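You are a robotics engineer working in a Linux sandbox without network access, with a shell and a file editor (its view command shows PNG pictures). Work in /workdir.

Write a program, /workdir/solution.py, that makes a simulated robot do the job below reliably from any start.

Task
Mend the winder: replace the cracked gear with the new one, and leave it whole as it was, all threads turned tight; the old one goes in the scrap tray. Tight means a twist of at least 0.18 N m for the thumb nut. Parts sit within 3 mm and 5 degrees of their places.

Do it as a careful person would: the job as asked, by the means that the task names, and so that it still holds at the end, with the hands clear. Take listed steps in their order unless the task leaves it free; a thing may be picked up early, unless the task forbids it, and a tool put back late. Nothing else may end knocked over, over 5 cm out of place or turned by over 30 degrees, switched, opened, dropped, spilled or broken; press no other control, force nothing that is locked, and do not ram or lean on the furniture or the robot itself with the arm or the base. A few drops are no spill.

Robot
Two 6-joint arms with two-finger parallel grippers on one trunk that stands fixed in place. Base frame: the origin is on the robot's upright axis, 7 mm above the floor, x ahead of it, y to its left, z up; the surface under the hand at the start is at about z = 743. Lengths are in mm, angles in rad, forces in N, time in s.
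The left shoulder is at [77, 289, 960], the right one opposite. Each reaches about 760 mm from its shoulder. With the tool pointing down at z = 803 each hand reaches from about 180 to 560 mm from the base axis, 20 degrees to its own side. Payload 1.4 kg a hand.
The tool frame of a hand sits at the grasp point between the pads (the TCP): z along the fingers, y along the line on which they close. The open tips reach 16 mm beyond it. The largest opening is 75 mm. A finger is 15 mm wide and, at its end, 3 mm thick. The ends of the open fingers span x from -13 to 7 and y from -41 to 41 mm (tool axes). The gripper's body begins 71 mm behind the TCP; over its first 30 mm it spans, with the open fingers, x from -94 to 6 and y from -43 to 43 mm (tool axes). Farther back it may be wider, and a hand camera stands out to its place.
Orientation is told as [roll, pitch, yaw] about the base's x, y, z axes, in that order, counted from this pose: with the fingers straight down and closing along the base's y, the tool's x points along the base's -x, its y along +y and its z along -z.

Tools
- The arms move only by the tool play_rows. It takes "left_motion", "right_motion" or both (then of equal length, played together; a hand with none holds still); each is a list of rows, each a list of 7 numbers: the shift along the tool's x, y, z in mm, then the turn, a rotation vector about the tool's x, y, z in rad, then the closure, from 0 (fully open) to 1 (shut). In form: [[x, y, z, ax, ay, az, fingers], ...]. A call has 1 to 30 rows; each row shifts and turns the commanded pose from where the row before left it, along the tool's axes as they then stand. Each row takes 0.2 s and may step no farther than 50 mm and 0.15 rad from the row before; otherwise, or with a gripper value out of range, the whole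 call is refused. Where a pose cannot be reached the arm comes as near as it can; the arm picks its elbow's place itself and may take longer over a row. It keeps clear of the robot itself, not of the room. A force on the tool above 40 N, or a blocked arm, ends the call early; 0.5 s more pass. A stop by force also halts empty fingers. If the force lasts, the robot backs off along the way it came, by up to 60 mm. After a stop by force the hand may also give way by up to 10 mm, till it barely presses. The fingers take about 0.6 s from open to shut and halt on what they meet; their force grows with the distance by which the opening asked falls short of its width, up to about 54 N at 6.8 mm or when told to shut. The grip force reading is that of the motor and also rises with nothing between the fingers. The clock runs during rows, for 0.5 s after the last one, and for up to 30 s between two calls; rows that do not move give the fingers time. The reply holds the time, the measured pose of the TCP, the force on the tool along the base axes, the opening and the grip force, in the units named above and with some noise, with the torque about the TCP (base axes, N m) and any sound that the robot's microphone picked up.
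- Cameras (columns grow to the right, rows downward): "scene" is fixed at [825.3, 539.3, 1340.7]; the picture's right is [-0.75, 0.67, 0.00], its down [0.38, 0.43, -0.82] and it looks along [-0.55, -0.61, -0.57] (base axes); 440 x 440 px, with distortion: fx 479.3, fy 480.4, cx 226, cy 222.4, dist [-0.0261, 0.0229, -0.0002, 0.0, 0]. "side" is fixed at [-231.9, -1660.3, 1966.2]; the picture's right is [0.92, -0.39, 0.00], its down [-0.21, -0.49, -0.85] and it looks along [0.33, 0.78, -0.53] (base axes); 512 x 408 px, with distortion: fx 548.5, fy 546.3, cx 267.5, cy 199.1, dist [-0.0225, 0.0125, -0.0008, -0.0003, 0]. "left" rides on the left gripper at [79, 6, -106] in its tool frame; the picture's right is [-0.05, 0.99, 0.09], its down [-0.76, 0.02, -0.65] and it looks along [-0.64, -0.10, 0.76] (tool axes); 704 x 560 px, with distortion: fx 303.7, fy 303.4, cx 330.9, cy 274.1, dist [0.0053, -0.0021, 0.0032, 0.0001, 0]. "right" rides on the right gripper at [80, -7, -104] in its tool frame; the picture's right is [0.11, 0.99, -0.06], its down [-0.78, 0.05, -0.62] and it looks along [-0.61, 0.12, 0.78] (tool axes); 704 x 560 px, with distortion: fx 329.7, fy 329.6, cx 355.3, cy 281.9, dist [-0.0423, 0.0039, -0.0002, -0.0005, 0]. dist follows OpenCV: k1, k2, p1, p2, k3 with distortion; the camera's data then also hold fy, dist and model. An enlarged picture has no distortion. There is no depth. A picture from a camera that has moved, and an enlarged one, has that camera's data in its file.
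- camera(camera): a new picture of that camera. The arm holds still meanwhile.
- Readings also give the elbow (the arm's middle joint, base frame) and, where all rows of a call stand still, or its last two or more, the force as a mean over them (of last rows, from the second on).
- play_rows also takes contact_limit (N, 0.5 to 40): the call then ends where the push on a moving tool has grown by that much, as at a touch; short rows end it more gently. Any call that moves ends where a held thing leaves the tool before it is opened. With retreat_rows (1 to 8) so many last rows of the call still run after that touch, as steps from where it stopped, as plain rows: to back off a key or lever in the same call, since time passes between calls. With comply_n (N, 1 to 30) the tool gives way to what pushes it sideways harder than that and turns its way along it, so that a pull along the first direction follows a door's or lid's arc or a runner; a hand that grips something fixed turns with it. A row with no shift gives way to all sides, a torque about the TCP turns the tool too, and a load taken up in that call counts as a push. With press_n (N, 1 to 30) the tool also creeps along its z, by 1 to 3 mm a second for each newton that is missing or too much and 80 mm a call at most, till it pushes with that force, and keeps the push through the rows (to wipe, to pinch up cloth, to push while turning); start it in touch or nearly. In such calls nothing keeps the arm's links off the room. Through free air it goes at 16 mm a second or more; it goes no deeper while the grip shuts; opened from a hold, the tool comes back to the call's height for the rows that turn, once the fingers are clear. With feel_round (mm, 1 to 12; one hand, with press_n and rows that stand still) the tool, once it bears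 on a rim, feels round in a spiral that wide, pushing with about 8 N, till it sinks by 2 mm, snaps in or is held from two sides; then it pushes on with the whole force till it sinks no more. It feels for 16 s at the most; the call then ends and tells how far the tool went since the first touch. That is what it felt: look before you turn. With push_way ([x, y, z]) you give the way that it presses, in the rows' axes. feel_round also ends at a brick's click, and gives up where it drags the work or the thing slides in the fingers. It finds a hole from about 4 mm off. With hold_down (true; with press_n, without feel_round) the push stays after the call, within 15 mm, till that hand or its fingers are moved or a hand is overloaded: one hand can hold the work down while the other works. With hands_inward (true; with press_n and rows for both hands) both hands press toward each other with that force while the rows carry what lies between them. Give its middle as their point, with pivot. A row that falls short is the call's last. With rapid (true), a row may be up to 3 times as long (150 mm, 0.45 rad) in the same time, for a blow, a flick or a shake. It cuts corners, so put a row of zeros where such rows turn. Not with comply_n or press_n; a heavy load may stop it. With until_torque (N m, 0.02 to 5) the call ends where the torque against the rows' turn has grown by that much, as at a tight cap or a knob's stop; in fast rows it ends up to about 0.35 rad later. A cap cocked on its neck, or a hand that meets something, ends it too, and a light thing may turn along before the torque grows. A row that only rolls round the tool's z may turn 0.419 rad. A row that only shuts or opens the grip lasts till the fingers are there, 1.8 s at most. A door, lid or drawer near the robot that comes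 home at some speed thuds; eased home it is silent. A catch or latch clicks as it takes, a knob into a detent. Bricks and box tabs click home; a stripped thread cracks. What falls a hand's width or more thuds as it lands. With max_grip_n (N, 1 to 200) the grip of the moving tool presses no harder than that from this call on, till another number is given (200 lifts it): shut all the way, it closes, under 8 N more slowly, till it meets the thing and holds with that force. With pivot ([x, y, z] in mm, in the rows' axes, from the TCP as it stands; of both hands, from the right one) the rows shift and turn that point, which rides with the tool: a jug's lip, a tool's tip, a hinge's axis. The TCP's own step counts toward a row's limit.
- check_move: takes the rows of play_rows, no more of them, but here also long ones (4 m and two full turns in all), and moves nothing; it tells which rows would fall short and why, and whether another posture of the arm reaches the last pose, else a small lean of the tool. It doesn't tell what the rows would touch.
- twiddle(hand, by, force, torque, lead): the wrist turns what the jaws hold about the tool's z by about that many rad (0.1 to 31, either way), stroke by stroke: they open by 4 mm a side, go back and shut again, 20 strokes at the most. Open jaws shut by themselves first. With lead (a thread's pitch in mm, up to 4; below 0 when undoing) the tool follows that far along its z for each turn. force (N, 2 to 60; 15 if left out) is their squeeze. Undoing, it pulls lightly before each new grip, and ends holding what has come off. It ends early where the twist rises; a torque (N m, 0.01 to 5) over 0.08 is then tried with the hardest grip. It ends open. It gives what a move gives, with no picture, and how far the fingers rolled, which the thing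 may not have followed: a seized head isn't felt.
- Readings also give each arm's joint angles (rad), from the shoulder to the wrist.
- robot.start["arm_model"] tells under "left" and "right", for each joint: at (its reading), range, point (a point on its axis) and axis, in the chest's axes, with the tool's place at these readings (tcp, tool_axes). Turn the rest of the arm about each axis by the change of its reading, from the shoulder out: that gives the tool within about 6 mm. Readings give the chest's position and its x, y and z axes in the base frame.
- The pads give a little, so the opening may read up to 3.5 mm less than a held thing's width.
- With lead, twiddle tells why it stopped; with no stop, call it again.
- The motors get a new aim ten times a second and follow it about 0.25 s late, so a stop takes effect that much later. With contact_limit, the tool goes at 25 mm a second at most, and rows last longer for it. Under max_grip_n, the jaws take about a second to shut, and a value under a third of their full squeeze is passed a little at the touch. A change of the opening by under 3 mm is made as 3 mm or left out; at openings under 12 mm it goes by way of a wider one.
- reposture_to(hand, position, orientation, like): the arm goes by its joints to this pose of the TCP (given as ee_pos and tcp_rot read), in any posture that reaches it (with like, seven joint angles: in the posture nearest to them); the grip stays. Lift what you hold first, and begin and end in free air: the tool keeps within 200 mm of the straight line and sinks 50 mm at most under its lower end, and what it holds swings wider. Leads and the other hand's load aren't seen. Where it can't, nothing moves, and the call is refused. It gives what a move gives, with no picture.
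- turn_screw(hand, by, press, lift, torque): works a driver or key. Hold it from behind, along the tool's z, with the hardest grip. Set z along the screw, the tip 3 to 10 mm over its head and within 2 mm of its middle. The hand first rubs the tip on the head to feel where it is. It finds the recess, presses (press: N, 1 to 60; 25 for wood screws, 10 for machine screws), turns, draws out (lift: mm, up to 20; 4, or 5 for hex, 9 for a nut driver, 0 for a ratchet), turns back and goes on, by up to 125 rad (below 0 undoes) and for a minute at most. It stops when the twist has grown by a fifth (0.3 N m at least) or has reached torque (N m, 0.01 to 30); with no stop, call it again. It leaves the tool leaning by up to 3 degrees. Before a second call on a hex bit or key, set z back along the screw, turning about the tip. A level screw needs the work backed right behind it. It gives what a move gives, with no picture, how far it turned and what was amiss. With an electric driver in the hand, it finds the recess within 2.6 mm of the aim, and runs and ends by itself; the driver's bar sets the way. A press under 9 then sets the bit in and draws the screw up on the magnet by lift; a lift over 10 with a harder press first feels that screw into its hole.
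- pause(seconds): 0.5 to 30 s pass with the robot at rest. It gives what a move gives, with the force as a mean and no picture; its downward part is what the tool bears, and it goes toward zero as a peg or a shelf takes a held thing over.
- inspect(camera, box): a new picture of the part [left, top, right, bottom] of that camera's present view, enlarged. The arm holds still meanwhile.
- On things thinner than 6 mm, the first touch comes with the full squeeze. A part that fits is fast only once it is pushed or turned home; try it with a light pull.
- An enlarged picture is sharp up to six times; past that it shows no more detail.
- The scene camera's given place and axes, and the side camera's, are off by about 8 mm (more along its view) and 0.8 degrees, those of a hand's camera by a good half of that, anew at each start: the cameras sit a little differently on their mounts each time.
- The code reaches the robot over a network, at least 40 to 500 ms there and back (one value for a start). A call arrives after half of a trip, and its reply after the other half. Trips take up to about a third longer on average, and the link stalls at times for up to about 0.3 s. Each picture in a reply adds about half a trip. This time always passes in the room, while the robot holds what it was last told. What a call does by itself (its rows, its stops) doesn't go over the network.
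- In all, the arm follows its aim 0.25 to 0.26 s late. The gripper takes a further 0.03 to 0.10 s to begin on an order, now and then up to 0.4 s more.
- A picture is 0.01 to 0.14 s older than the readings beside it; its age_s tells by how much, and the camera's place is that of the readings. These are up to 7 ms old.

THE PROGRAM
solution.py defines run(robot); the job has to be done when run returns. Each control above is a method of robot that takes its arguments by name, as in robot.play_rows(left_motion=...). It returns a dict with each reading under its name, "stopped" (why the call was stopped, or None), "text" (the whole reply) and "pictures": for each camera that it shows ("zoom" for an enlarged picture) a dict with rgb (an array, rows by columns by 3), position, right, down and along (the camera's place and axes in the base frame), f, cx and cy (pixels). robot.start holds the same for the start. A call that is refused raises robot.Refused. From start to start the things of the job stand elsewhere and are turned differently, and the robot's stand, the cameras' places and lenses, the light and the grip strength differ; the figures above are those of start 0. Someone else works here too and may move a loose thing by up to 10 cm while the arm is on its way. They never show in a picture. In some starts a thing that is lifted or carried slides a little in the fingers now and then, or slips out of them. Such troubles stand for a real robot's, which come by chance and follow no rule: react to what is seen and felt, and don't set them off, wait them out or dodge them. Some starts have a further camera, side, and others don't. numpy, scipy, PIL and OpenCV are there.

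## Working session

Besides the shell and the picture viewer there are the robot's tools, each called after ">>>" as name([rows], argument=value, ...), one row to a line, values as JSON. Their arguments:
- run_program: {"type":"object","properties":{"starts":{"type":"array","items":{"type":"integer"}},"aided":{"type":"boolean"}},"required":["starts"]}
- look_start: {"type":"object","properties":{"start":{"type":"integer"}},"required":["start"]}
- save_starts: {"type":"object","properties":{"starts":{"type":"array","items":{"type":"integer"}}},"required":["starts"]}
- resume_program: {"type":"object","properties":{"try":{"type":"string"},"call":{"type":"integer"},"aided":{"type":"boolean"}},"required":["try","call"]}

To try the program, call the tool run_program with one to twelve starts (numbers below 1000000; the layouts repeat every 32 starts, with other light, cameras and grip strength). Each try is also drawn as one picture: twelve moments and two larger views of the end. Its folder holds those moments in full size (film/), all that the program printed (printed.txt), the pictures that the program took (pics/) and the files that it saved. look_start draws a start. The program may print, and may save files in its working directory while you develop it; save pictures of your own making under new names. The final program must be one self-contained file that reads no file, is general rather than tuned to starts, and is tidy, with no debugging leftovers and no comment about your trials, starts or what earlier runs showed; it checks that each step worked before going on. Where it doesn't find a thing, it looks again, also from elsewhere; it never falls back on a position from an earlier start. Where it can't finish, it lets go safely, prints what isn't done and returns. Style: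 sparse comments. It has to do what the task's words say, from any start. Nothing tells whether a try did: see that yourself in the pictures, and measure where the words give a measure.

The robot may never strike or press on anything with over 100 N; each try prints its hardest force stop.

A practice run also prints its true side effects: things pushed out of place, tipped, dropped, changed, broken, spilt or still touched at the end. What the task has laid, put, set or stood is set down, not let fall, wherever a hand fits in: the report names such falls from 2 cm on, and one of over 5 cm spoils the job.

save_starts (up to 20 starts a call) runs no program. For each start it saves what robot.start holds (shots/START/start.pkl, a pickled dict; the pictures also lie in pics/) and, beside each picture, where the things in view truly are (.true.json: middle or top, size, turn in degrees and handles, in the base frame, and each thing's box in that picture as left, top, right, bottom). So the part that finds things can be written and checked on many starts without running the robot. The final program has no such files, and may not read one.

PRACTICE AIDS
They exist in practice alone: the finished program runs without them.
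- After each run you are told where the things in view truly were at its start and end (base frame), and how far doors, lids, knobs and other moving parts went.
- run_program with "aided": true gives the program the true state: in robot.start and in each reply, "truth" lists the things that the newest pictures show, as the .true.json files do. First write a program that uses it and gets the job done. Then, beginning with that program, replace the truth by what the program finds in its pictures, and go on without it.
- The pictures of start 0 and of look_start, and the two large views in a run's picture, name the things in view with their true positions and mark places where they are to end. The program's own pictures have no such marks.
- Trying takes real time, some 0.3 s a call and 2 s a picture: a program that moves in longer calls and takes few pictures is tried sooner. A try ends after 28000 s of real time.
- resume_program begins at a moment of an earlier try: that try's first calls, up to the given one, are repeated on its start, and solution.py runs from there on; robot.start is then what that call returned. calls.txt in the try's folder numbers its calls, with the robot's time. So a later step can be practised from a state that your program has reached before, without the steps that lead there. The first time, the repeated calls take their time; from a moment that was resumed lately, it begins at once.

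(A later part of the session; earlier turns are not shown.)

```bash
cd /workdir && cat src/job.py
```

```text
PITCH = 1.25
GRIP = 40
TIGHT = 0.18


class Job(Search):
    def watch(self, hand, thing):
        """Looks at the thing, from a little higher if need be."""
        point = apply(thing.pose, (0, 0, min(thing.high[2] / 2, 25)))
        if not (self.look(hand, thing, point) or self.look(hand, thing, point, 2 * thing.radius + 30, 20)):
            raise Mishap(f"the {thing.name} isn't seen", None if thing.seated or thing is hand.held else thing)

    def reach_for(self, hand, thing, grasp, *onward):
        def hover():
            self.use(hand)
            hand.closure = 1 - thing.opening / 75
            self.travel(hand, thing.pose @ grasp, True)

        hover()
        self.take_stock(thing.middle, *onward)
        hover()
        self.travel(hand, thing.pose @ grasp)
        self.close_in(hand, thing, grasp)

    def close_in(self, hand, thing, grasp, slack=1.5):
        for k in range(5):
            self.watch(hand, thing)
            miss = gap(hand.pose, thing.pose @ grasp)
            log("reach miss", miss * DEG)
            if max(np.linalg.norm(miss[:2]), abs(miss[2])) < slack + 0.15 * k * k:
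                return
            hand.settle(thing.pose @ grasp, max(miss[2], 12))
        raise Mishap(f"the fingers don't get round the {thing.name}")

    def grasp(self, hand, thing, force):
        if not -5 < hand.shut(force) - thing.width < 4:
            hand.open(thing.opening)
            raise Mishap(f"the fingers missed the {thing.name}")

    def take(self, hand, thing):
        hand.held, hand.grip, thing.seated = thing, inv(hand.pose) @ thing.pose, False

    def lift(self, hand, height):
        goal = at(z=height) @ hand.pose
        for pull in (0, 4, 10, 18, 26):
            hand.glide(goal, 4, pull=pull)
            log("lift", pull, gap(goal, hand.pose) * DEG)
            if gap(goal, hand.pose)[2] < 12:
                return
        thing = hand.held
        hand.glide(at(z=-height) @ goal, 4)
        self.release(hand)
        raise Mishap(f"the {thing.name} doesn't come free")

    def pick(self, thing, plan):
        self.reach_for(plan.hand, thing, plan.grasp, plan.goal[:3, 3])
        self.grasp(plan.hand, thing, GRIP)
        self.take(plan.hand, thing)
        self.lift(plan.hand, 18 + thing.depth * (thing.bottom(thing.pose) > self.table + 15))
        self.watch(plan.hand, thing)
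        if thing is self.new and not thing.fallen:
            self.square_up(plan.hand, thing)
            self.take(plan.hand, thing)

    def release(self, hand):
        thing, hand.held = hand.held, None
        hand.relax()
        hand.open(thing.opening)

    def set_down(self, hand, goal):
        thing = hand.held
        self.travel(hand, goal @ inv(hand.grip))
        self.watch(hand, thing)
        hand.settle(at(z=1) @ goal @ inv(hand.grip), gap(thing.pose, goal)[2], push=5)
        log("set down", gap(thing.pose, goal) * DEG)
        self.watch(hand, thing)
        if gap(thing.pose, goal)[2] > 6:
            self.bare = self.bare & (Terrain([thing], 0, 10).grid == 0)
            raise Mishap(f"something is in the way of the {thing.name}")
        self.release(hand)
        thing.pose = at(*thing.pose[:2, 3], thing.bottom(thing.pose), yaw_of(thing.pose))
        thing.askew = thing.fallen = False
        if tilt_of(goal) > thing.steady:
            thing.pose, thing.askew, thing.fallen = goal, True, True
        self.travel(hand, hand.pose)
        self.watch(hand, thing)

    def scrap(self, hand, goal):
        place = inv(self.tray.pose) @ goal
        self.travel(hand, goal @ inv(hand.grip))
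        self.watch(hand, self.tray)
        self.set_down(hand, self.tray.pose @ place)

    def seat_near(self, thing, T):
        if thing is self.nut:
            return at(*(self.base.pose @ thing.seat)[:3, 3], yaw_of(T))
        return min(self.seats(thing), key=lambda seat: abs(yaw_of(inv(seat) @ T)))

    def line_up(self, hand, goal, height):
        """Comes down to this height over the seat until the held part arrives true. Returns the tool's aim."""
        thing = hand.held
        for k in range(6):
            target = at(z=height) @ self.seat_near(thing, goal)
            hand.settle(target @ inv(hand.grip), 12)
            self.watch(hand, thing)
            target = at(z=height) @ self.seat_near(thing, goal)
            miss = gap(thing.pose, target)
            log("line up", miss * DEG, (hand.friction * 1e3).round(), (hand.bias * 1e3).round())
            if np.linalg.norm(miss * (1, 1, 0.2, 20, 20, max(thing.high[0], 20) * bool(thing.period))) < 0.8 + 0.1 * k:
                break
        return target @ inv(hand.grip)

    def started(self, hand, goal):
        thing = hand.held
        hand.loosen(thing.middle, 0.3, 0.002)
        self.watch(hand, thing)
        miss = gap(thing.pose, self.seat_near(thing, goal))
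        log("START ON", thing.name, miss * DEG, hand.reading("ft_force"))
        sunk, aside = (1.2, 1.1) if thing is self.nut else (3, 2)
        return miss[2] < thing.depth - sunk and np.linalg.norm(miss[:2]) < aside

    def start_on(self, hand, goal):
        """Gets the held part started on its shaft, feeling round for it if it lands beside."""
        thing, k = hand.held, np.linspace(0, 1, 49)[1:, None]
        spiral = 9 * np.minimum(k / 0.8, (1 - k) / 0.2) * np.tile(circle(1, n=8), (6, 1))
        for _ in range(3):
            self.travel(hand, self.seat_near(thing, goal) @ inv(hand.grip))
            self.watch(hand, thing)
            aim = self.line_up(hand, goal, thing.depth + 3)
            hand.settle(aim, 12, min(14, thing.depth + 2))
            if self.started(hand, goal):
                return
            hand.follow([at(x, y, -4) @ aim for x, y in spiral], pull=-3)
            if self.started(hand, goal):
                return
        raise Mishap(f"the {thing.name} doesn't go on")

    def push_home(self, hand, goal):
        thing = hand.held
        for push, turn in ((0, 0), (3, 0.04), (3, -0.04), (6, 0.1), (6, -0.1), (12, 0.05), (20, -0.05)):
            seat = self.seat_near(thing, goal)
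            turn *= 0.2 if thing is self.bridge else 1
            hand.glide(seat @ at(z=-5, yaw=turn) @ inv(hand.grip), 3, pull=-push)
            hand.loosen(thing.middle, 0.3, 0.002)
            self.watch(hand, thing)
            log("push home", push, turn, gap(thing.pose, seat) * DEG, hand.reading("ft_force"))
            if gap(thing.pose, seat)[2] < 1.5:
                return
        self.lift(hand, thing.depth + 18 - gap(thing.pose, seat)[2])
        raise Mishap(f"the {thing.name} doesn't go home")

    def fit(self, hand, goal):
        thing = hand.held
        self.start_on(hand, goal)
        if thing is self.new:
            self.line_up(hand, goal, 13)
        self.push_home(hand, goal)
        self.release(hand)
        self.travel(hand, hand.pose)
        thing.pose, thing.askew = self.seat_near(thing, goal), False
        seen = self.look(hand, thing) or self.look(hand, thing, radius=2 * thing.radius + 30)
        seat = self.seat_near(thing, goal)
        log("FITTED", thing.name, gap(thing.pose, seat) * DEG)
        if not seen or np.linalg.norm(gap(thing.pose, seat)[:3]) > 2.5:
            thing.askew = True
            raise Mishap(f"the {thing.name} doesn't sit right", None if seen else thing)
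        thing.pose, thing.seated = at(*seat[:3, 3], yaw_of(thing.pose)), True

    def move(self, thing, plan):
        if plan.hand.held is not thing:
            self.pick(thing, plan)
        self.set_down(plan.hand, plan.goal)

    def park(self, thing):
        plan = next(self.spots(thing), None)
        if not plan:
            raise Trouble(f"there is no room for the {thing.name}")
        self.move(thing, plan)

    def set_upright(self, thing):
        """Tips a fallen part up as far as the hand can, or else lays it so that it can."""
        for _ in range(4):
            tilt, R = tilt_of(thing.pose), thing.pose[:3, :3]
            rests = [*np.arange(0, thing.steady, 0.18), min(tilt, 2.15)]
            turns = [pose(rot(unit(np.cross(R[:, 2], (0, 0, 1))) * (tilt - rest)) @ R) for rest in rests]
            plan = next((p for T in turns for p in self.spots(thing, stance=at(z=-thing.bottom(T)) @ T)), None)
            log("upright", tilt, plan and (tilt_of(plan.goal), tilt_of(plan.grasp @ pose(DOWN))))
            if plan:
                self.move(thing, plan)
            else:
                self.make_room(thing, [])
            if not thing.fallen:
                return
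        raise Trouble(f"the {thing.name} can't be stood up")

    def make_room(self, thing, goals):
        """Stands elsewhere the part that is most in the way of this one."""
        def ways(other):
            with self.without(other):
                holds = self.options(thing, thing.pose)
                return bool(self.direct(thing, goals, holds)), len(holds)

        if self.holder(thing):
            return self.park(thing)
        other = max([thing, *filter(self.stands, self.parts)], key=ways)
        if other is thing:
            raise Trouble(f"no hand can bring the {thing.name} to its place")
        self.park(other)

    def bring(self, thing, goals, put):
        """Takes the thing to one of the goals, by way of the table if no one grasp serves."""
        for _ in range(7):
            plan = self.direct(thing, goals, self.holds(thing))
            if plan and plan.hand.held is thing:
                return put(plan.hand, plan.goal)
            if plan:
                self.pick(thing, plan)
                continue
            spots = self.spots(thing, (thing.pose[:3, 3] + goals[0][:3, 3]) / 2)
            stop = next((p for p in spots if self.direct(thing, goals, self.options(thing, p.goal))), None)
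            if stop:
                self.move(thing, stop)
            else:
                self.make_room(thing, goals)
        raise Trouble(f"the {thing.name} doesn't get within reach of its place")

    def take_off(self, thing):
        if thing is self.nut and thing.seated:
            self.unscrew()
        if not self.stands(thing):
            self.park(thing)

    def scrap_old(self):
        if not self.scrapped():
            self.bring(self.old, [self.tray.pose @ at(z=TRAY_FLOOR, yaw=k * np.pi / 4) for k in range(8)], self.scrap)
        if not self.scrapped():
            raise Mishap("the cracked gear isn't in the tray")

    def refit(self, thing):
        self.bring(thing, self.seats(thing), self.fit)

    def nut_height(self):
        return gap(self.nut.pose, self.base.pose @ self.nut.seat)[2]

    def turn_nut(self, hand, angle, pace=0.13, pitch=PITCH, **how):
        """Takes the hand round the stud, along the thread. Tells whether it went all the way."""
        start, axis = hand.pose, apply(self.base.pose, self.nut.seat[:3, 3])
        step = np.array([0, 0, pitch / (2 * np.pi), 0, 0, 1])
        done = hand.follow([nudge(start, a * step, axis) for a in np.linspace(0, angle, int(abs(angle) / pace) + 2)[1:]], **how)
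        log("turn", round(angle, 2), done, gap(hand.pose, start)[:3], round(yaw_of(hand.pose @ inv(start)), 3), hand.reading("ft_torque"), hand.reading("ft_force"))
        hand.loosen(axis, 0.3, 0.003)
        return done

    def wind_back(self, hand, grasp, end):
        """Opens and goes back round the nut for a new stroke."""
        hand.open(46)
        if hand.adrift:
            hand.regain_aim()
        self.turn_nut(hand, end - yaw_of(inv(self.nut.pose) @ hand.pose @ inv(grasp)), 0.14, 0)
        self.close_in(hand, self.nut, at(yaw=end) @ grasp, 2.2)

    def unscrew(self):
        nut = self.nut
        hand, grasp, low, high = self.stroke()
        log("stroke", hand.side, low, high, tilt_of(grasp @ pose(DOWN)))
        self.reach_for(hand, nut, at(yaw=low) @ grasp)
        for _ in range(int(70 / (high - low))):
            self.grasp(hand, nut, GRIP)
            self.turn_nut(hand, high - low)
            nut.pose = nut.pose @ at(z=PITCH * (high - low) / (2 * np.pi))
            if self.nut_height() > 6.3:
                start = hand.pose
                hand.glide(at(z=12) @ start, 4)
                log("pull", gap(hand.pose, start) * DEG)
                if gap(hand.pose, start)[2] > 4:
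                    nut.pose = hand.pose @ inv(start) @ nut.pose
                    self.take(hand, nut)
                    hand.glide(at(z=14) @ hand.pose, 4)
                    return self.watch(hand, nut)
                hand.relax()
            self.wind_back(hand, grasp, low)
        raise Trouble("the thumb nut doesn't come off")

    def start_nut(self, hand, _):
        nut = self.nut
        _, grasp, low, high = self.stroke()
        hand.grip = inv(grasp)
        self.start_on(hand, self.base.pose @ nut.seat @ at(yaw=high))
        self.turn_nut(hand, low - high, pull=-2)
        if not self.started(hand, nut.pose):
            raise Mishap("the thumb nut doesn't take the thread")
        self.release(hand)
        nut.pose, nut.seated, nut.askew = self.base.pose @ nut.seat @ at(z=self.nut_height()), True, False

    def twist(self, hand, steps, press=0.0, limit=np.inf):
        """Turns the hand on round the stud in small steps, up to a limit of the twist. Returns the twist."""
        start, axis, twists = hand.pose, self.nut.pose[:3, 3], [0.0]
        while len(twists) <= steps and np.mean(twists[-3:]) < limit:
            goal = nudge(start, np.r_[0, 0, 0, 0, 0, -0.015 * len(twists)], axis)
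            hand.play([hand.joints(goal) + hand.lead(0, -press)] * 3)
            twists.append(hand.reading("ft_torque")[2])
        log("TWIST", np.array(twists), round(yaw_of(hand.pose @ inv(start)), 3), gap(hand.pose, start)[:3], hand.reading("ft_force"))
        return np.mean(twists[-3:])

    def tighten(self, hand):
        """Tells whether the twist, less that of the empty hand, got well past the mark. The press keeps the winder still."""
        idle = max(self.twist(hand, 8), 0.05)
        self.grasp(hand, self.nut, 200)
        twist = self.twist(hand, 30, 10, idle + 1.9 * TIGHT) - idle
        hand.relax()
        hand.loosen(self.nut.middle, 1, 0.03)
        return twist > 1.4 * TIGHT

    def screw_on(self):
        nut = self.nut
        if not nut.seated:
            self.bring(nut, self.seats(nut), self.start_nut)
        hand, grasp, low, high = self.stroke()
        self.reach_for(hand, nut, at(yaw=high) @ grasp)
        for _ in range(int(70 / (high - low)) + 3):
            self.grasp(hand, nut, 10)
            snug = not self.turn_nut(hand, low - high, pull=-1, until_torque=0.1)
            self.wind_back(hand, grasp, np.clip(0.3, low + 0.3, high) if snug else high)
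            log("NUT HEIGHT", self.nut_height())
            if snug:
                tight = self.nut_height() < 1.5 and self.tighten(hand)
                self.wind_back(hand, grasp, high)
                if tight:
                    return
        raise Trouble("the thumb nut doesn't come tight")

    def check_all(self):
        self.take_stock(self.tray.middle)
        self.scrap_old()
        for thing in (self.nut, self.bridge, self.crank, self.cone):
            eyes = chain((h for h in self.hands if self.in_sight(h, thing)), self.lookouts(self.base.middle))
            if not any(self.look(hand, thing) for hand in eyes):
                raise Trouble(f"the {thing.name} isn't seen in its place")

    def clear_hands(self):
        for hand in self.hands:
            if hand.held:
                self.park(hand.held)
            elif hand.closure == 1:
                hand.relax()
                hand.open(hand.reading("width") + 20)
        for hand in self.hands:
            self.rest(hand)

    def let_go(self):
        """Lowers what a hand still holds until it rests on something, and opens."""
        for hand in self.hands:
            if hand.held:
                hand.glide(at(z=self.table - 5 - hand.held.pose[2, 3]) @ hand.pose, contact_limit=12)
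                self.release(hand)
                hand.glide(at(z=90) @ hand.pose)

    def persist(self, step, *things):
        for tries_left in range(6, -1, -1):
            try:
                for thing in self.things:
                    if thing.lost:
                        self.find(thing)
                    if thing.fallen and not (thing is self.old and self.scrapped()):
                        self.set_upright(thing)
                return step(*things)
            except (Mishap, self.robot.Refused) as mishap:
                log("MISHAP", mishap)
                if not tries_left:
                    raise Trouble(mishap) from mishap

    def steps(self):
        return [("find the winder", self.survey),
                ("take off the cone", self.take_off, self.cone),
                ("take off the crank", self.take_off, self.crank),
                ("take off the thumb nut", self.take_off, self.nut),
                ("take off the bridge", self.take_off, self.bridge),
                ("put the cracked gear in the scrap tray", self.scrap_old),
                ("fit the new gear", self.refit, self.new),
                ("put back the bridge", self.refit, self.bridge),
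                ("screw on the thumb nut", self.screw_on),
                ("put back the crank", self.refit, self.crank),
                ("put back the cone", self.refit, self.cone),
                ("check the work", self.check_all),
                ("take the hands clear", self.clear_hands)]


def run(robot):
    job = Job(robot)
    steps = job.steps()
    for k, (_, *step) in enumerate(steps):
        try:
            job.persist(*step)
        except Trouble as trouble:
            print(f"Stopped because {trouble}. Not done: {', '.join(name for name, *_ in steps[k:-1])}.")
            for way_out in (job.clear_hands, job.let_go):
                with suppress(Trouble, robot.Refused):
                    way_out()
            return
    print("The winder is mended and the cracked gear lies in the scrap tray.")
```

```bash
cd /workdir && cat src/search.py src/plan.py
```

```text
def grid(xs, ys):
    return [at(x, y) for x in xs for y in ys]


def spun(poses, step, span=2 * np.pi):
    return [T @ at(yaw=a) for T in poses for a in np.linspace(0, span, int(np.ceil(span / step)), endpoint=False)]


def attitudes(count=130):
    return [at(yaw=2.4 * k) @ pose(rot([0, np.arccos(1 - (2 * k + 1) / count), 0])) for k in range(count)]


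def ground(view, P):
    """Log colours at these points of the camera's frame, and which of them are in sight."""
    uv = view.project(P).astype(np.float32)
    free = cv2.remap(view.free, uv[..., 0], uv[..., 1], cv2.INTER_LINEAR)
    return np.log(view.colours(uv) + 20), (free > 0.99) & (P[..., 2] > 50)


def clutter(view, eye, table):
    """Which cells of the table are in sight, and on which something seems to lie."""
    colours, seen = ground(view, apply(eye, Terrain.points(table)))
    contrast = cv2.morphologyEx(colours, cv2.MORPH_GRADIENT, np.ones((3, 3))).max(2)
    return seen, cv2.morphologyEx((seen & (contrast > 0.16)).astype(np.uint8), cv2.MORPH_CLOSE, np.ones((9, 9))) > 0


class Search(Planner):
    """Finds the winder, the free table, and things that aren't where they were."""

    def stand_over(self, hand, point, height=200, back=130, turn=0.0):
        self.use(hand)
        x, y, _ = point - hand.chain.foot
        swing = np.arctan2(y, x)
        p = apply(at(*hand.chain.foot[:2], point[2] + height, swing), (np.clip(np.hypot(x, y) - back, 210, 500), 0, 0))
        self.travel(hand, tool(p, swing + turn, 0.05), True)

    def get_sight(self, hand, point, radius):
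        P = apply(inv(hand.camera), point + np.c_[circle(radius, n=8), np.zeros(8)])
        if np.any(np.abs(P[:, :2]) > P[:, 2:] * (1.0, 0.8)) or P[:, 2].mean() > 380:
            self.stand_over(hand, point, 150, 30)

    def lookouts(self, *points):
        for stand in ((150, 20, 0), (190, 120, 0.7), (190, 120, -0.7), (170, -50, 0)):
            for rank in range(2):
                for point in points:
                    hands = [h for h in self.hands if h.held] or self.hands
                    for hand in sorted(hands, key=lambda h: np.linalg.norm(point - h.chain.foot))[rank:rank + 1]:
                        if rank == 0 or np.linalg.norm((point - hand.chain.foot)[:2]) < 600:
                            self.stand_over(hand, point, *stand)
                            yield hand

    def spot_winder(self, hand):
        view, was = hand.picture(), self.base.pose
        view.blank(self.hiders(hand, *[t for t in self.things if t is not hand.held]))
        places = [at(z=self.table) @ T for T in grid(range(280, 660, 110), range(-390, 400, 130))]
        for T in self.scan(hand, view, winder_sketch(), spun(places, 0.14), 75, 2, keep=8):
            self.move_winder(T)
            score, shift, *_ = self.match_winder(hand, view, self.base.middle, np.r_[[20] * 3, [0.05] * 3])
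            T = hand.camera @ shift @ inv(hand.camera) @ T
            if was is None:
                T = nudge(T, np.r_[0, 0, 0, np.cross(T[:3, 2], (0, 0, 1))], apply(hand.pose, hand.chain.wrist))
            self.move_winder(at(*T[:2, 3], (T if was is None else was)[2, 3], yaw_of(T)))
            if score > FAIR and self.look(hand, self.base):
                return True
        self.move_winder(was)
        return False

    def square_up(self, hand, gear):
        """Of the turns that look alike at the teeth, takes the one that fits the gear's square."""
        view, eye = hand.picture(gear.middle, 36), inv(hand.camera)
        guesses = [Guess(gear.shape[2:], eye @ gear.pose @ at(yaw=k * np.pi / 7), [0.5, 0.5, 0.5, 0.005, 0.005, 0.005],
                         about=(0, 0, 28)) for k in range(-3, 4)]
        for guess in guesses:
            refine(view, [guess], eye[:3, :3], self.hiders(hand, gear), reaches=(8, 4))
        scores = [g.score for g in guesses]
        log("square", np.array(scores))
        if max(scores) > GOOD:
            gear.pose = gear.pose @ at(yaw=(np.argmax(scores) - 3) * np.pi / 7)

    def ways_to_lie(self, thing, place):
        span = {self.old: np.pi / 7, self.new: np.pi / 7, self.nut: 0.1}.get(thing, thing.period)
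        wide = (-45, 0, 45) if thing.radius > 70 else (0,)
        on_winder = thing.askew and np.all(np.abs(apply(inv(self.base.pose), place)[:2]) < (170, 120))
        poses = [at(*place[:2], self.table + z) @ T for T in grid(wide, wide) for z in ((0, 20, 40) if on_winder else (0,))]
        ways = spun(poses, 0.14, span)
        if thing.askew and thing.neck:
            turns = spun(attitudes(), 0.35, 0.1 if thing is self.cone else span)
            ways += [T @ at(z=20) @ R @ at(*-thing.centre) for T in poses[:2] for R in turns]
        return ways

    def recognise(self, hand, thing, place):
        self.get_sight(hand, place, 0)
        view, was = hand.picture(place, thing.radius + 55), thing.pose
        view.blank(self.hiders(hand, thing, *[t for t in self.things if thing.askew and (t.seated or t is self.tray)]))
        score, thing.pose = self.match(hand, view, thing, self.ways_to_lie(thing, place), 35 if thing.radius > 70 else 65, 0.3)
        if score > FAIR:
            self.get_sight(hand, thing.middle, thing.radius)
            view = hand.picture(thing.middle, thing.radius + 25)
            score, thing.pose = self.match(hand, view, thing, [thing.pose], 25, 0.0)
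            yellowed = view.warmth().colours(view.project(apply(inv(hand.camera), [[thing.middle]]))).mean() > 170
            twin = thing in (self.old, self.new) and yellowed != (thing is self.old)
            log("recognise", thing.name, round(score, 2), yellowed, rel_str(self, thing))
            if score > (GOOD + 0.17 if thing is self.tray else GOOD) and not twin:
                self.size_up(hand, thing)
                return True
        thing.pose = was
        return False

    def size_up(self, hand, thing):
        """Notes how a thing lies that has just been found."""
        if thing.askew and tilt_of(thing.pose) < 0.15 and abs(thing.pose[2, 3] - self.table) < 8:
            self.level(hand, thing)
        thing.fallen = bool(thing.askew and thing.neck and tilt_of(thing.pose) > 0.6)
        if thing is self.new and not thing.askew:
            self.square_up(hand, thing)

    def level(self, hand, thing):
        """Takes the thing as standing flat on the table, if that fits the picture."""
        found, eye = thing.pose, hand.camera[:3, 3]
        ray = found[:3, 3] - eye
        thing.pose, thing.askew = at(*eye + ray * (self.table - eye[2]) / ray[2], yaw_of(found)), False
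        if thing is self.bridge and tilt_of(found) > 0.04 or not self.look(hand, thing):
            thing.pose, thing.askew = found, True

    def sweep(self, hand, thing, view):
        """Takes a close look at what lies unexplained on the table, the nearest first."""
        near = (self.base if thing.pose is None else thing).middle
        view = copy(view)
        view.blank(self.hiders(hand, thing))
        spots = Terrain.points(self.table)[clutter(view, inv(hand.camera), self.table)[1] & self.top]
        reach = np.min([np.linalg.norm((spots - h.chain.foot)[:, :2], axis=1) for h in self.hands], 0)
        spots = spots[(np.linalg.norm(spots - near, axis=1) < 420) & (reach < 700)]
        for _ in range(5):
            close = []
            while len(spots) and np.sum(close) < thing.radius * 2.5:
                spots = np.delete(spots, np.flatnonzero(close), 0)
                first = spots[np.argsort(np.linalg.norm(spots - near, axis=1))[:1]]
                close = np.linalg.norm(spots - first, axis=1) < min(2 * thing.radius, 130)
            if not len(spots):
                break
            if self.recognise(hand, thing, spots[close].mean(0)):
                return True
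            spots = spots[~close]
        return False

    def rummage(self, hand, thing):
        """Looks below where a part was last, then on the table, then on the winder and in the tray."""
        nooks = [*apply(self.base.pose, [(-80, 0, 0), (0, 0, 0), (80, 0, 0)]), self.tray.pose[:3, 3]]
        nooks.sort(key=lambda p: np.linalg.norm(p - thing.middle))
        return (self.recognise(hand, thing, np.r_[thing.middle[:2], self.table + 10]) or self.sweep(hand, thing, hand.picture())
                or any(self.recognise(hand, thing, place) for place in nooks))

    def find(self, thing):
        sides = apply(self.base.pose, [(230, 30, 0), (-230, 30, 0)])
        for k, hand in enumerate(self.lookouts(*(sides if thing.pose is None else [np.r_[thing.middle[:2], self.table]]))):
            thing.askew |= k > 1 and thing in self.parts and thing.pose is not None
            if thing is self.base:
                found = self.look(hand, thing) or self.spot_winder(hand)
            elif thing.askew:
                self.look(hand, self.base)
                found = self.rummage(hand, thing)
            else:
                self.look(hand, self.base)
                found = thing.pose is not None and self.look(hand, thing, reach=20) or self.sweep(hand, thing, hand.picture())
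            if found:
                thing.lost = False
                return
        raise Trouble(f"the {thing.name} can't be found")

    def take_stock(self, *points):
        """Makes sure that nobody has moved the loose things round these points."""
        for thing in filter(self.stands, [self.tray, *self.parts]):
            if np.linalg.norm((points - thing.middle)[:, :2], axis=1).min() < 150 + thing.radius:
                was, hands = thing.pose, sorted(self.hands, key=lambda h: np.linalg.norm(h.pose[:3, 3] - thing.middle))
                eyes = chain((h for h in hands if self.in_sight(h, thing)), islice(self.lookouts(thing.middle), 1))
                seen = any(self.look(hand, thing, reach=20) for hand in eyes)
                thing.pose = was
                if not seen:
                    raise Mishap(f"the {thing.name} isn't where it was", thing)

    def overview(self, hand):
        """Adds a whole picture to what is known of the table and of the leaflet that stands on it."""
        view, bench = hand.picture(), self.base.pose
        view.blank(self.hiders(hand, self.leaflet))
        self.overviews.append((view, inv(hand.camera)))
        starts = [bench @ T @ at(yaw=a) for T in grid((-100, 0, 100), (100, 180, 260)) for a in np.linspace(-0.5, 0.5, 17)]
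        card = Thing("card", self.leaflet.shape[:1])
        for T in self.scan(hand, view, card.shape, starts, 65, keep=3):
            self.sheets.append(self.match(hand, view, card, [T], 12, 0.5))
        votes = [s + sum(t ** 3 for t, B in self.sheets if np.linalg.norm(gap(A, B)[:2]) < 20) for s, A in self.sheets]
        if max(votes, default=0) > GOOD:
            T = self.sheets[np.argmax(votes)][1]
            self.leaflet.pose = at(*T[:2, 3], self.table, yaw_of(T))
        self.map_table()
        return view

    def table_edge(self):
        """The line nearest to the winder along which the colour steps in all overviews, as a frame."""
        y, x = np.mgrid[-60:-330:-2, -400:401:8]
        frames = [self.base.pose @ at(yaw=a) for a in np.arange(-0.6, 0.6, 0.009)]
        votes = 0
        for view, eye in self.overviews:
            lines = []
            for T in frames:
                colours, seen = ground(view, apply(eye @ T, np.dstack([x, y, 0 * x])))
                seen = seen[4:] & seen[:-4]
                steps = np.clip(colours[4:] - colours[:-4], -0.12, 0.12) * seen[..., None]
                lines.append(np.linalg.norm(steps.sum(1), axis=1) / (seen.sum(1) + 25))
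            votes = votes + cv2.dilate(np.array(lines), np.ones((3, 3)))
        first = np.argmax(votes.max(0) >= 0.75 * votes.max())
        votes[:, first + 4:] = 0
        turn, row = np.unravel_index(votes.argmax(), votes.shape)
        return frames[turn] @ at(y=y[row + 2, 0])

    def map_table(self):
        cells = Terrain.points(self.table)
        self.top = apply(inv(self.table_edge()), cells)[..., 1] > 8
        bare = np.zeros_like(self.top)
        for view, eye in self.overviews:
            seen, busy = clutter(view, eye, self.table)
            bare |= cv2.erode((seen & ~busy).astype(np.uint8), np.ones((5, 5))) > 0
        labels = cv2.connectedComponents((bare & self.top).astype(np.uint8), connectivity=4)[1]
        beside = np.all(np.abs(apply(inv(self.base.pose), cells)[..., :2]) < (150, 90), 2)
        self.bare = np.isin(labels, labels[beside & (labels > 0)])

    def survey(self):
        for hand in self.hands:
            self.check_mount(hand)
            hand.open(3)
        if not any(self.spot_winder(hand) for hand in chain(self.hands, self.first_lookouts())):
            raise Trouble("the winder can't be found")
        for hand in self.hands:
            if self.look(hand, self.base):
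                self.overview(hand)
        for hand, side in zip(self.hands, (-1, 1)):
            self.stand_over(hand, apply(self.base.pose, (side * 170, 20, 0)), back=90)
            hand.feel_friction()
            self.look(hand, self.base)
            view = self.overview(hand)
            for thing in (self.tray, self.new):
                thing.lost = thing.pose is None and not self.sweep(hand, thing, view)

    def first_lookouts(self):
        for ahead, turn in ((60, 0.5), (0, -1.0), (50, 0.5)):
            for hand in self.hands:
                self.travel(hand, nudge(hand.pose, np.array([ahead, 0, 0, 0, 0, turn])))
                yield hand


TRUNK = 152
BULK = np.array([(x, side * y, z) for x, y, z in ((104, 28, -88), (104, 28, -135), (8, 72, -56), (8, 72, -130),
                                                  (-96, 72, -56), (-96, 72, -130), (-10, 35, -240)) for side in (1, -1)])
SIGHT_LINES = np.concatenate([np.linspace((80, 0, -105), (20, y, -20), 30) for y in (-12, 0, 12)])
Plan = namedtuple("Plan", "cost hand grasp goal")
Stroke = namedtuple("Stroke", "hand grasp low high")


def grasp_on(thing, yaw, lean):
    G = tool((0, 0, 0), yaw, lean)
    pad, tips = apply(G, (-min(8 * abs(lean), 2.5), 0, 11)), apply(G, [(-7.2, 0, 16), (5.1, 0, 16)])
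    return at(-pad[0], -pad[1], thing.pinch - tips[:, 2].min()) @ G


def grasps_on(thing):
    """All grasps, each with its cost."""
    if thing.fallen:
        x, y, _ = thing.pose[:3, 2]
        grasps = [inv(thing.pose) @ tool(apply(thing.pose, thing.neck), np.arctan2(y, x) + flip, lean) @ at(z=-10)
                  for flip in (0, np.pi) for lean in np.arange(-4, 6) * 0.15]
        return [(tilt_of(G @ pose(DOWN)), G) for G in grasps]
    leans = np.arange(-1, 6) * 0.15
    if thing.neck is None:
        return [(2 * (lean - 0.25) ** 2 + abs(x) / 20, at(x) @ grasp_on(thing, yaw, lean))
                for x in range(-60, 61, 30) for yaw in (0, np.pi) for lean in leans]
    return [(2 * (lean - 0.25) ** 2, grasp_on(thing, k * np.pi / 12, lean)) for k in range(24) for lean in leans]


def strain(hand, T, rise, least=0.08):
    """How awkward a tool pose is for the arm; infinite if it can't rise that far from there."""
    cost = 0.0
    for z in (rise, 0):
        q = hand.joints(at(z=z) @ T, 1)
        room = hand.chain.room(q)
        if room < least or apply(T, BULK)[:, 0].min() < TRUNK + 100 * (least - 0.08):
            return np.inf
        cost += 0.015 / room + 0.06 * q[5] ** 2 + 0.15 * q[4] ** 2
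    return cost


class Planner(Sight):
    """Chooses hands, grasps, places and ways."""

    def __init__(self, robot):
        super().__init__(robot)
        self.overviews, self.sheets, self.top, self.bare = [], [], None, None

    def options(self, thing, T, choices=None):
        """The ways to hold the thing at this pose, the easiest first."""
        others, P = Terrain(self.known(thing), self.table, 6), hand_points(thing.opening)
        if choices is None:
            own = Terrain([thing], -np.inf, 2)
            choices = [Plan(cost, hand, G, T) for cost, G in grasps_on(thing) if own.depth(apply(thing.pose @ G, P)) < 0
                       for hand in self.hands]
        rise = thing.high[2] - thing.pinch + 15 if thing.depth < 20 else thing.depth + 15
        sunk, P = max(3 * thing.askew, self.table - thing.bottom(T)), np.r_[P, SIGHT_LINES]
        found = []
        for cost, hand, grasp, _ in choices:
            cost += strain(hand, T @ grasp, rise, 0.04 if hand.held is thing else 0.08)
            if cost < np.inf and others.depth(apply(T @ grasp, P)) < 1 + sunk + 3 * (hand.held is thing):
                found.append(Plan(cost, hand, grasp, T))
        return sorted(found, key=lambda p: p.cost)

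    def holds(self, thing):
        hand = self.holder(thing)
        return [Plan(0, hand, inv(hand.grip), thing.pose)] if hand else self.options(thing, thing.pose)

    def direct(self, thing, goals, choices):
        return min((p for goal in goals for p in self.options(thing, goal, choices)), key=lambda p: p.cost, default=None)

    def seats(self, thing):
        """The poses in which the thing fits the winder as its gears now stand."""
        wheel, gear = (yaw_of(inv(self.base.pose) @ t.pose) * t.seated for t in (self.wheel, self.new))
        spin = {self.new: wrap(-wheel * 40 / 14, np.pi / 7), self.crank: wrap(wheel, np.pi / 2), self.cone: wrap(gear, np.pi / 2)}
        turns = np.arange(0, 2 * np.pi - 0.01, thing.period or np.pi / 3)
        return [self.base.pose @ thing.seat @ at(yaw=turn + spin.get(thing, 0)) for turn in turns]

    def span(self, hand, grasp, terrain):
        """The widest turn that the hand can make on the thumb nut with this grasp."""
        seat, turns, P = self.base.pose @ self.nut.seat, np.arange(-16, 17) * 0.1, hand_points(46)
        x, y, _ = -apply(inv(seat), hand.chain.foot)
        grasp = at(yaw=np.arctan2(y, x) - yaw_of(grasp @ pose(DOWN))) @ grasp
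        poses = [seat @ at(yaw=turn) @ grasp for turn in turns]
        free = [strain(hand, T, 38) < np.inf and terrain.depth(apply(T, P)) < 0 for T in poses]
        runs = list(accumulate(free, lambda run, ok: (run + 1) * ok))
        last = int(np.argmax(runs))
        return Stroke(hand, grasp, turns[last] - 0.1 * (runs[last] - 1), turns[last])

    def stroke(self):
        terrain = Terrain(self.known(self.nut), self.table, 4)
        held = [(hand, inv(hand.grip)) for hand in self.hands if hand.held is self.nut]
        grasps = held or [(hand, grasp_on(self.nut, 0, 0.1 * k)) for hand in self.hands for k in range(7)]
        best = max((self.span(*g, terrain) for g in grasps), key=lambda s: s.high - s.low - 1.2 * tilt_of(s.grasp @ pose(DOWN)))
        if best.high - best.low < (0 if held else 0.3):
            raise Trouble("no hand can turn the thumb nut")
        return best

    def reserved(self, thing):
        """Points that the hands and the bridge will need once this thing is out of the way."""
        with self.without(thing, *[t for t in self.parts if t.seated]):
            hand, grasp, low, high = self.stroke()
            tools = [self.base.pose @ self.nut.seat @ at(yaw=turn) @ grasp for turn in np.arange(low, high, 0.2)]
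            for other in self.parts:
                holds = self.holds(other) if other is not thing else []
                plan = self.direct(other, self.seats(other), holds)
                tools += [plan.goal @ plan.grasp, other.pose @ plan.grasp] if plan else [p.goal @ p.grasp for p in holds[:1]]
        P = [apply(T, np.r_[hand_points(60), SIGHT_LINES]) for T in tools]
        if self.bridge.seated and self.old.seated and thing is not self.bridge:
            with self.without(thing, *[t for t in self.parts if t.seated]):
                for plan in islice(self.spots(self.bridge), 1):
                    P += [apply(plan.goal @ plan.grasp, hand_points(60)), apply(plan.goal, self.bridge.points)]
        return np.concatenate(P)

    def spots(self, thing, near=None, stance=np.eye(4)):
        """Plans to put the thing on the table in this stance, the better ones first."""
        P = hand_points(thing.opening)
        choices = [p for p in self.holds(thing) if apply(stance @ p.grasp, P)[:, 2].min() > -4][:8]
        if not choices:
            return
        near = thing.pose[:3, 3] if near is None else near
        bare = self.bare & (Terrain(self.known(thing), self.table, 0).grid < self.table + 1)
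        terrain, P = Terrain(self.known(thing), self.table - 4, 10), np.r_[P, SIGHT_LINES]
        needed, spare = self.reserved(thing), bare.copy()
        spare[tuple(Terrain.cells(needed[needed[:, 2] < self.table + thing.high[2] + 10]).T[::-1])] = False
        bare, spare = (cv2.distanceTransform(m.astype(np.uint8), cv2.DIST_L2, 3) * 2 for m in (bare, spare))
        places = apply(self.base.pose, [(x, y, 0) for x in range(-400, 401, 12) for y in range(-220, 130, 8)])
        yaws, costs = yaw_of(self.base.pose) + np.arange(48) * np.pi / 24, []
        for yaw in yaws:
            u, v = np.moveaxis(Terrain.cells(places[:, None] + apply(at(yaw=yaw) @ stance, thing.points[::5])), 2, 0)
            room = bare[v, u].min(1)
            cost = np.linalg.norm((places - near)[:, :2], axis=1) / 500 + 4 / (room + 1) + 5 / (spare[v, u].min(1) + 3)
            for own, hand, grasp, _ in choices:
                T = at(yaw=yaw) @ stance
                x, y, _ = (places + apply(T @ grasp, hand.chain.wrist) - hand.chain.foot).T
                spin, far = wrap(yaw_of(T @ grasp @ pose(DOWN)) - np.arctan2(y, x)), np.hypot(x, y)
                # A part that stays lying has to lie across the arm, where the wrist can tip it.
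                fits = (room > 6) & ((tilt_of(T) <= thing.steady) | (np.abs(x * T[0, 2] + y * T[1, 2]) < 0.2 * far))
                costs.append(np.where(fits, cost + own + 0.06 * spin ** 2 + (far / 500 - 0.66) ** 2, np.inf))
        costs = np.reshape(costs, (len(yaws), len(choices), len(places)))
        order = np.argsort(costs, None)[:np.isfinite(costs).sum()]
        ranks = np.unique(np.geomspace(100, 100 + costs.size, 4000).astype(int)) - 100
        for batch in np.array_split(order[ranks[ranks < len(order)]], 20):
            plans = []
            for i, j, k in zip(*np.unravel_index(batch, costs.shape)):
                (_, hand, grasp, _), spot = choices[j], at(*places[k], yaws[i]) @ stance
                if terrain.depth(apply(spot @ grasp, P)) < 0:
                    plans.append(Plan(costs[i, j, k] + strain(hand, spot @ grasp, 60), hand, grasp, spot))
            yield from sorted([p for p in plans if p.cost < np.inf], key=lambda p: p.cost)[:1]

    def travel(self, hand, goal, high=False):
        """Takes the hand and its load over all that is in the way, to just above the goal."""
        terrain = Terrain(self.known(hand.held), self.table + (90 if high and not hand.held else 10), 16)
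        P = np.r_[hand_points(round(float(hand.reading("width")))), hand_points(round(75 * (1 - hand.closure))), hand_points(0)]
        if hand.held:
            P = np.r_[P, apply(hand.grip, hand.held.points)]

        def lifted(T):
            for _ in range(20):
                T = at(x=max(0, TRUNK - 6 - apply(T, BULK)[:, 0].min())) @ T
                T = at(z=max(0, terrain.depth(apply(T, P)) + 12)) @ T
                q = hand.joints(T, 2)
                if hand.chain.room(q) > 0.04:
                    return T
                T = nudge(T, np.r_[0, 0, 0, rot([0, 0, q[0]]) @ (0, -0.05, 0)])
            raise Trouble(f"the {hand.side} arm can't reach far enough")

        start, end = lifted(hand.pose), lifted(goal)
        if gap(start, hand.pose)[2] > 10 or hand.adrift:
            hand.glide(start, 8, learn=not hand.adrift)
        if hand.adrift:
            hand.regain_aim()
        a, b = hand.joints(start), hand.joints(end)
        if np.abs(b - a).max() < 0.01:
            return
        n = int(np.max(np.abs(b - a) / (0.055, 0.06, 0.08, 0.1, 0.1, 0.11))) + 2
        across = [hand.model(q, hand.errors) for q in np.linspace(a, b, n + 1)]
        tops = maximum_filter1d([T[2, 3] + terrain.depth(apply(T, P)) + 17 for T in across], 3)
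        across = [lifted(at(z=max(0, z - T[2, 3])) @ T) for z, T in zip(tops, across)]
        if not hand.follow(line(hand.pose, across[0], 12) + across + line(across[-1], end, 12)):
            raise Mishap(f"the {hand.side} arm was stopped on its way")

    def rest(self, hand):
        side = np.sign(hand.chain.foot[1])
        goal = tool((255, 380 * side, self.table + 200), 0.35 * side, 0.1)
        if np.linalg.norm(gap(goal, hand.pose)[:3]) > 40:
            self.travel(hand, goal, True)

    def use(self, hand):
        for other in self.hands:
            if other is not hand:
                self.rest(other)
```

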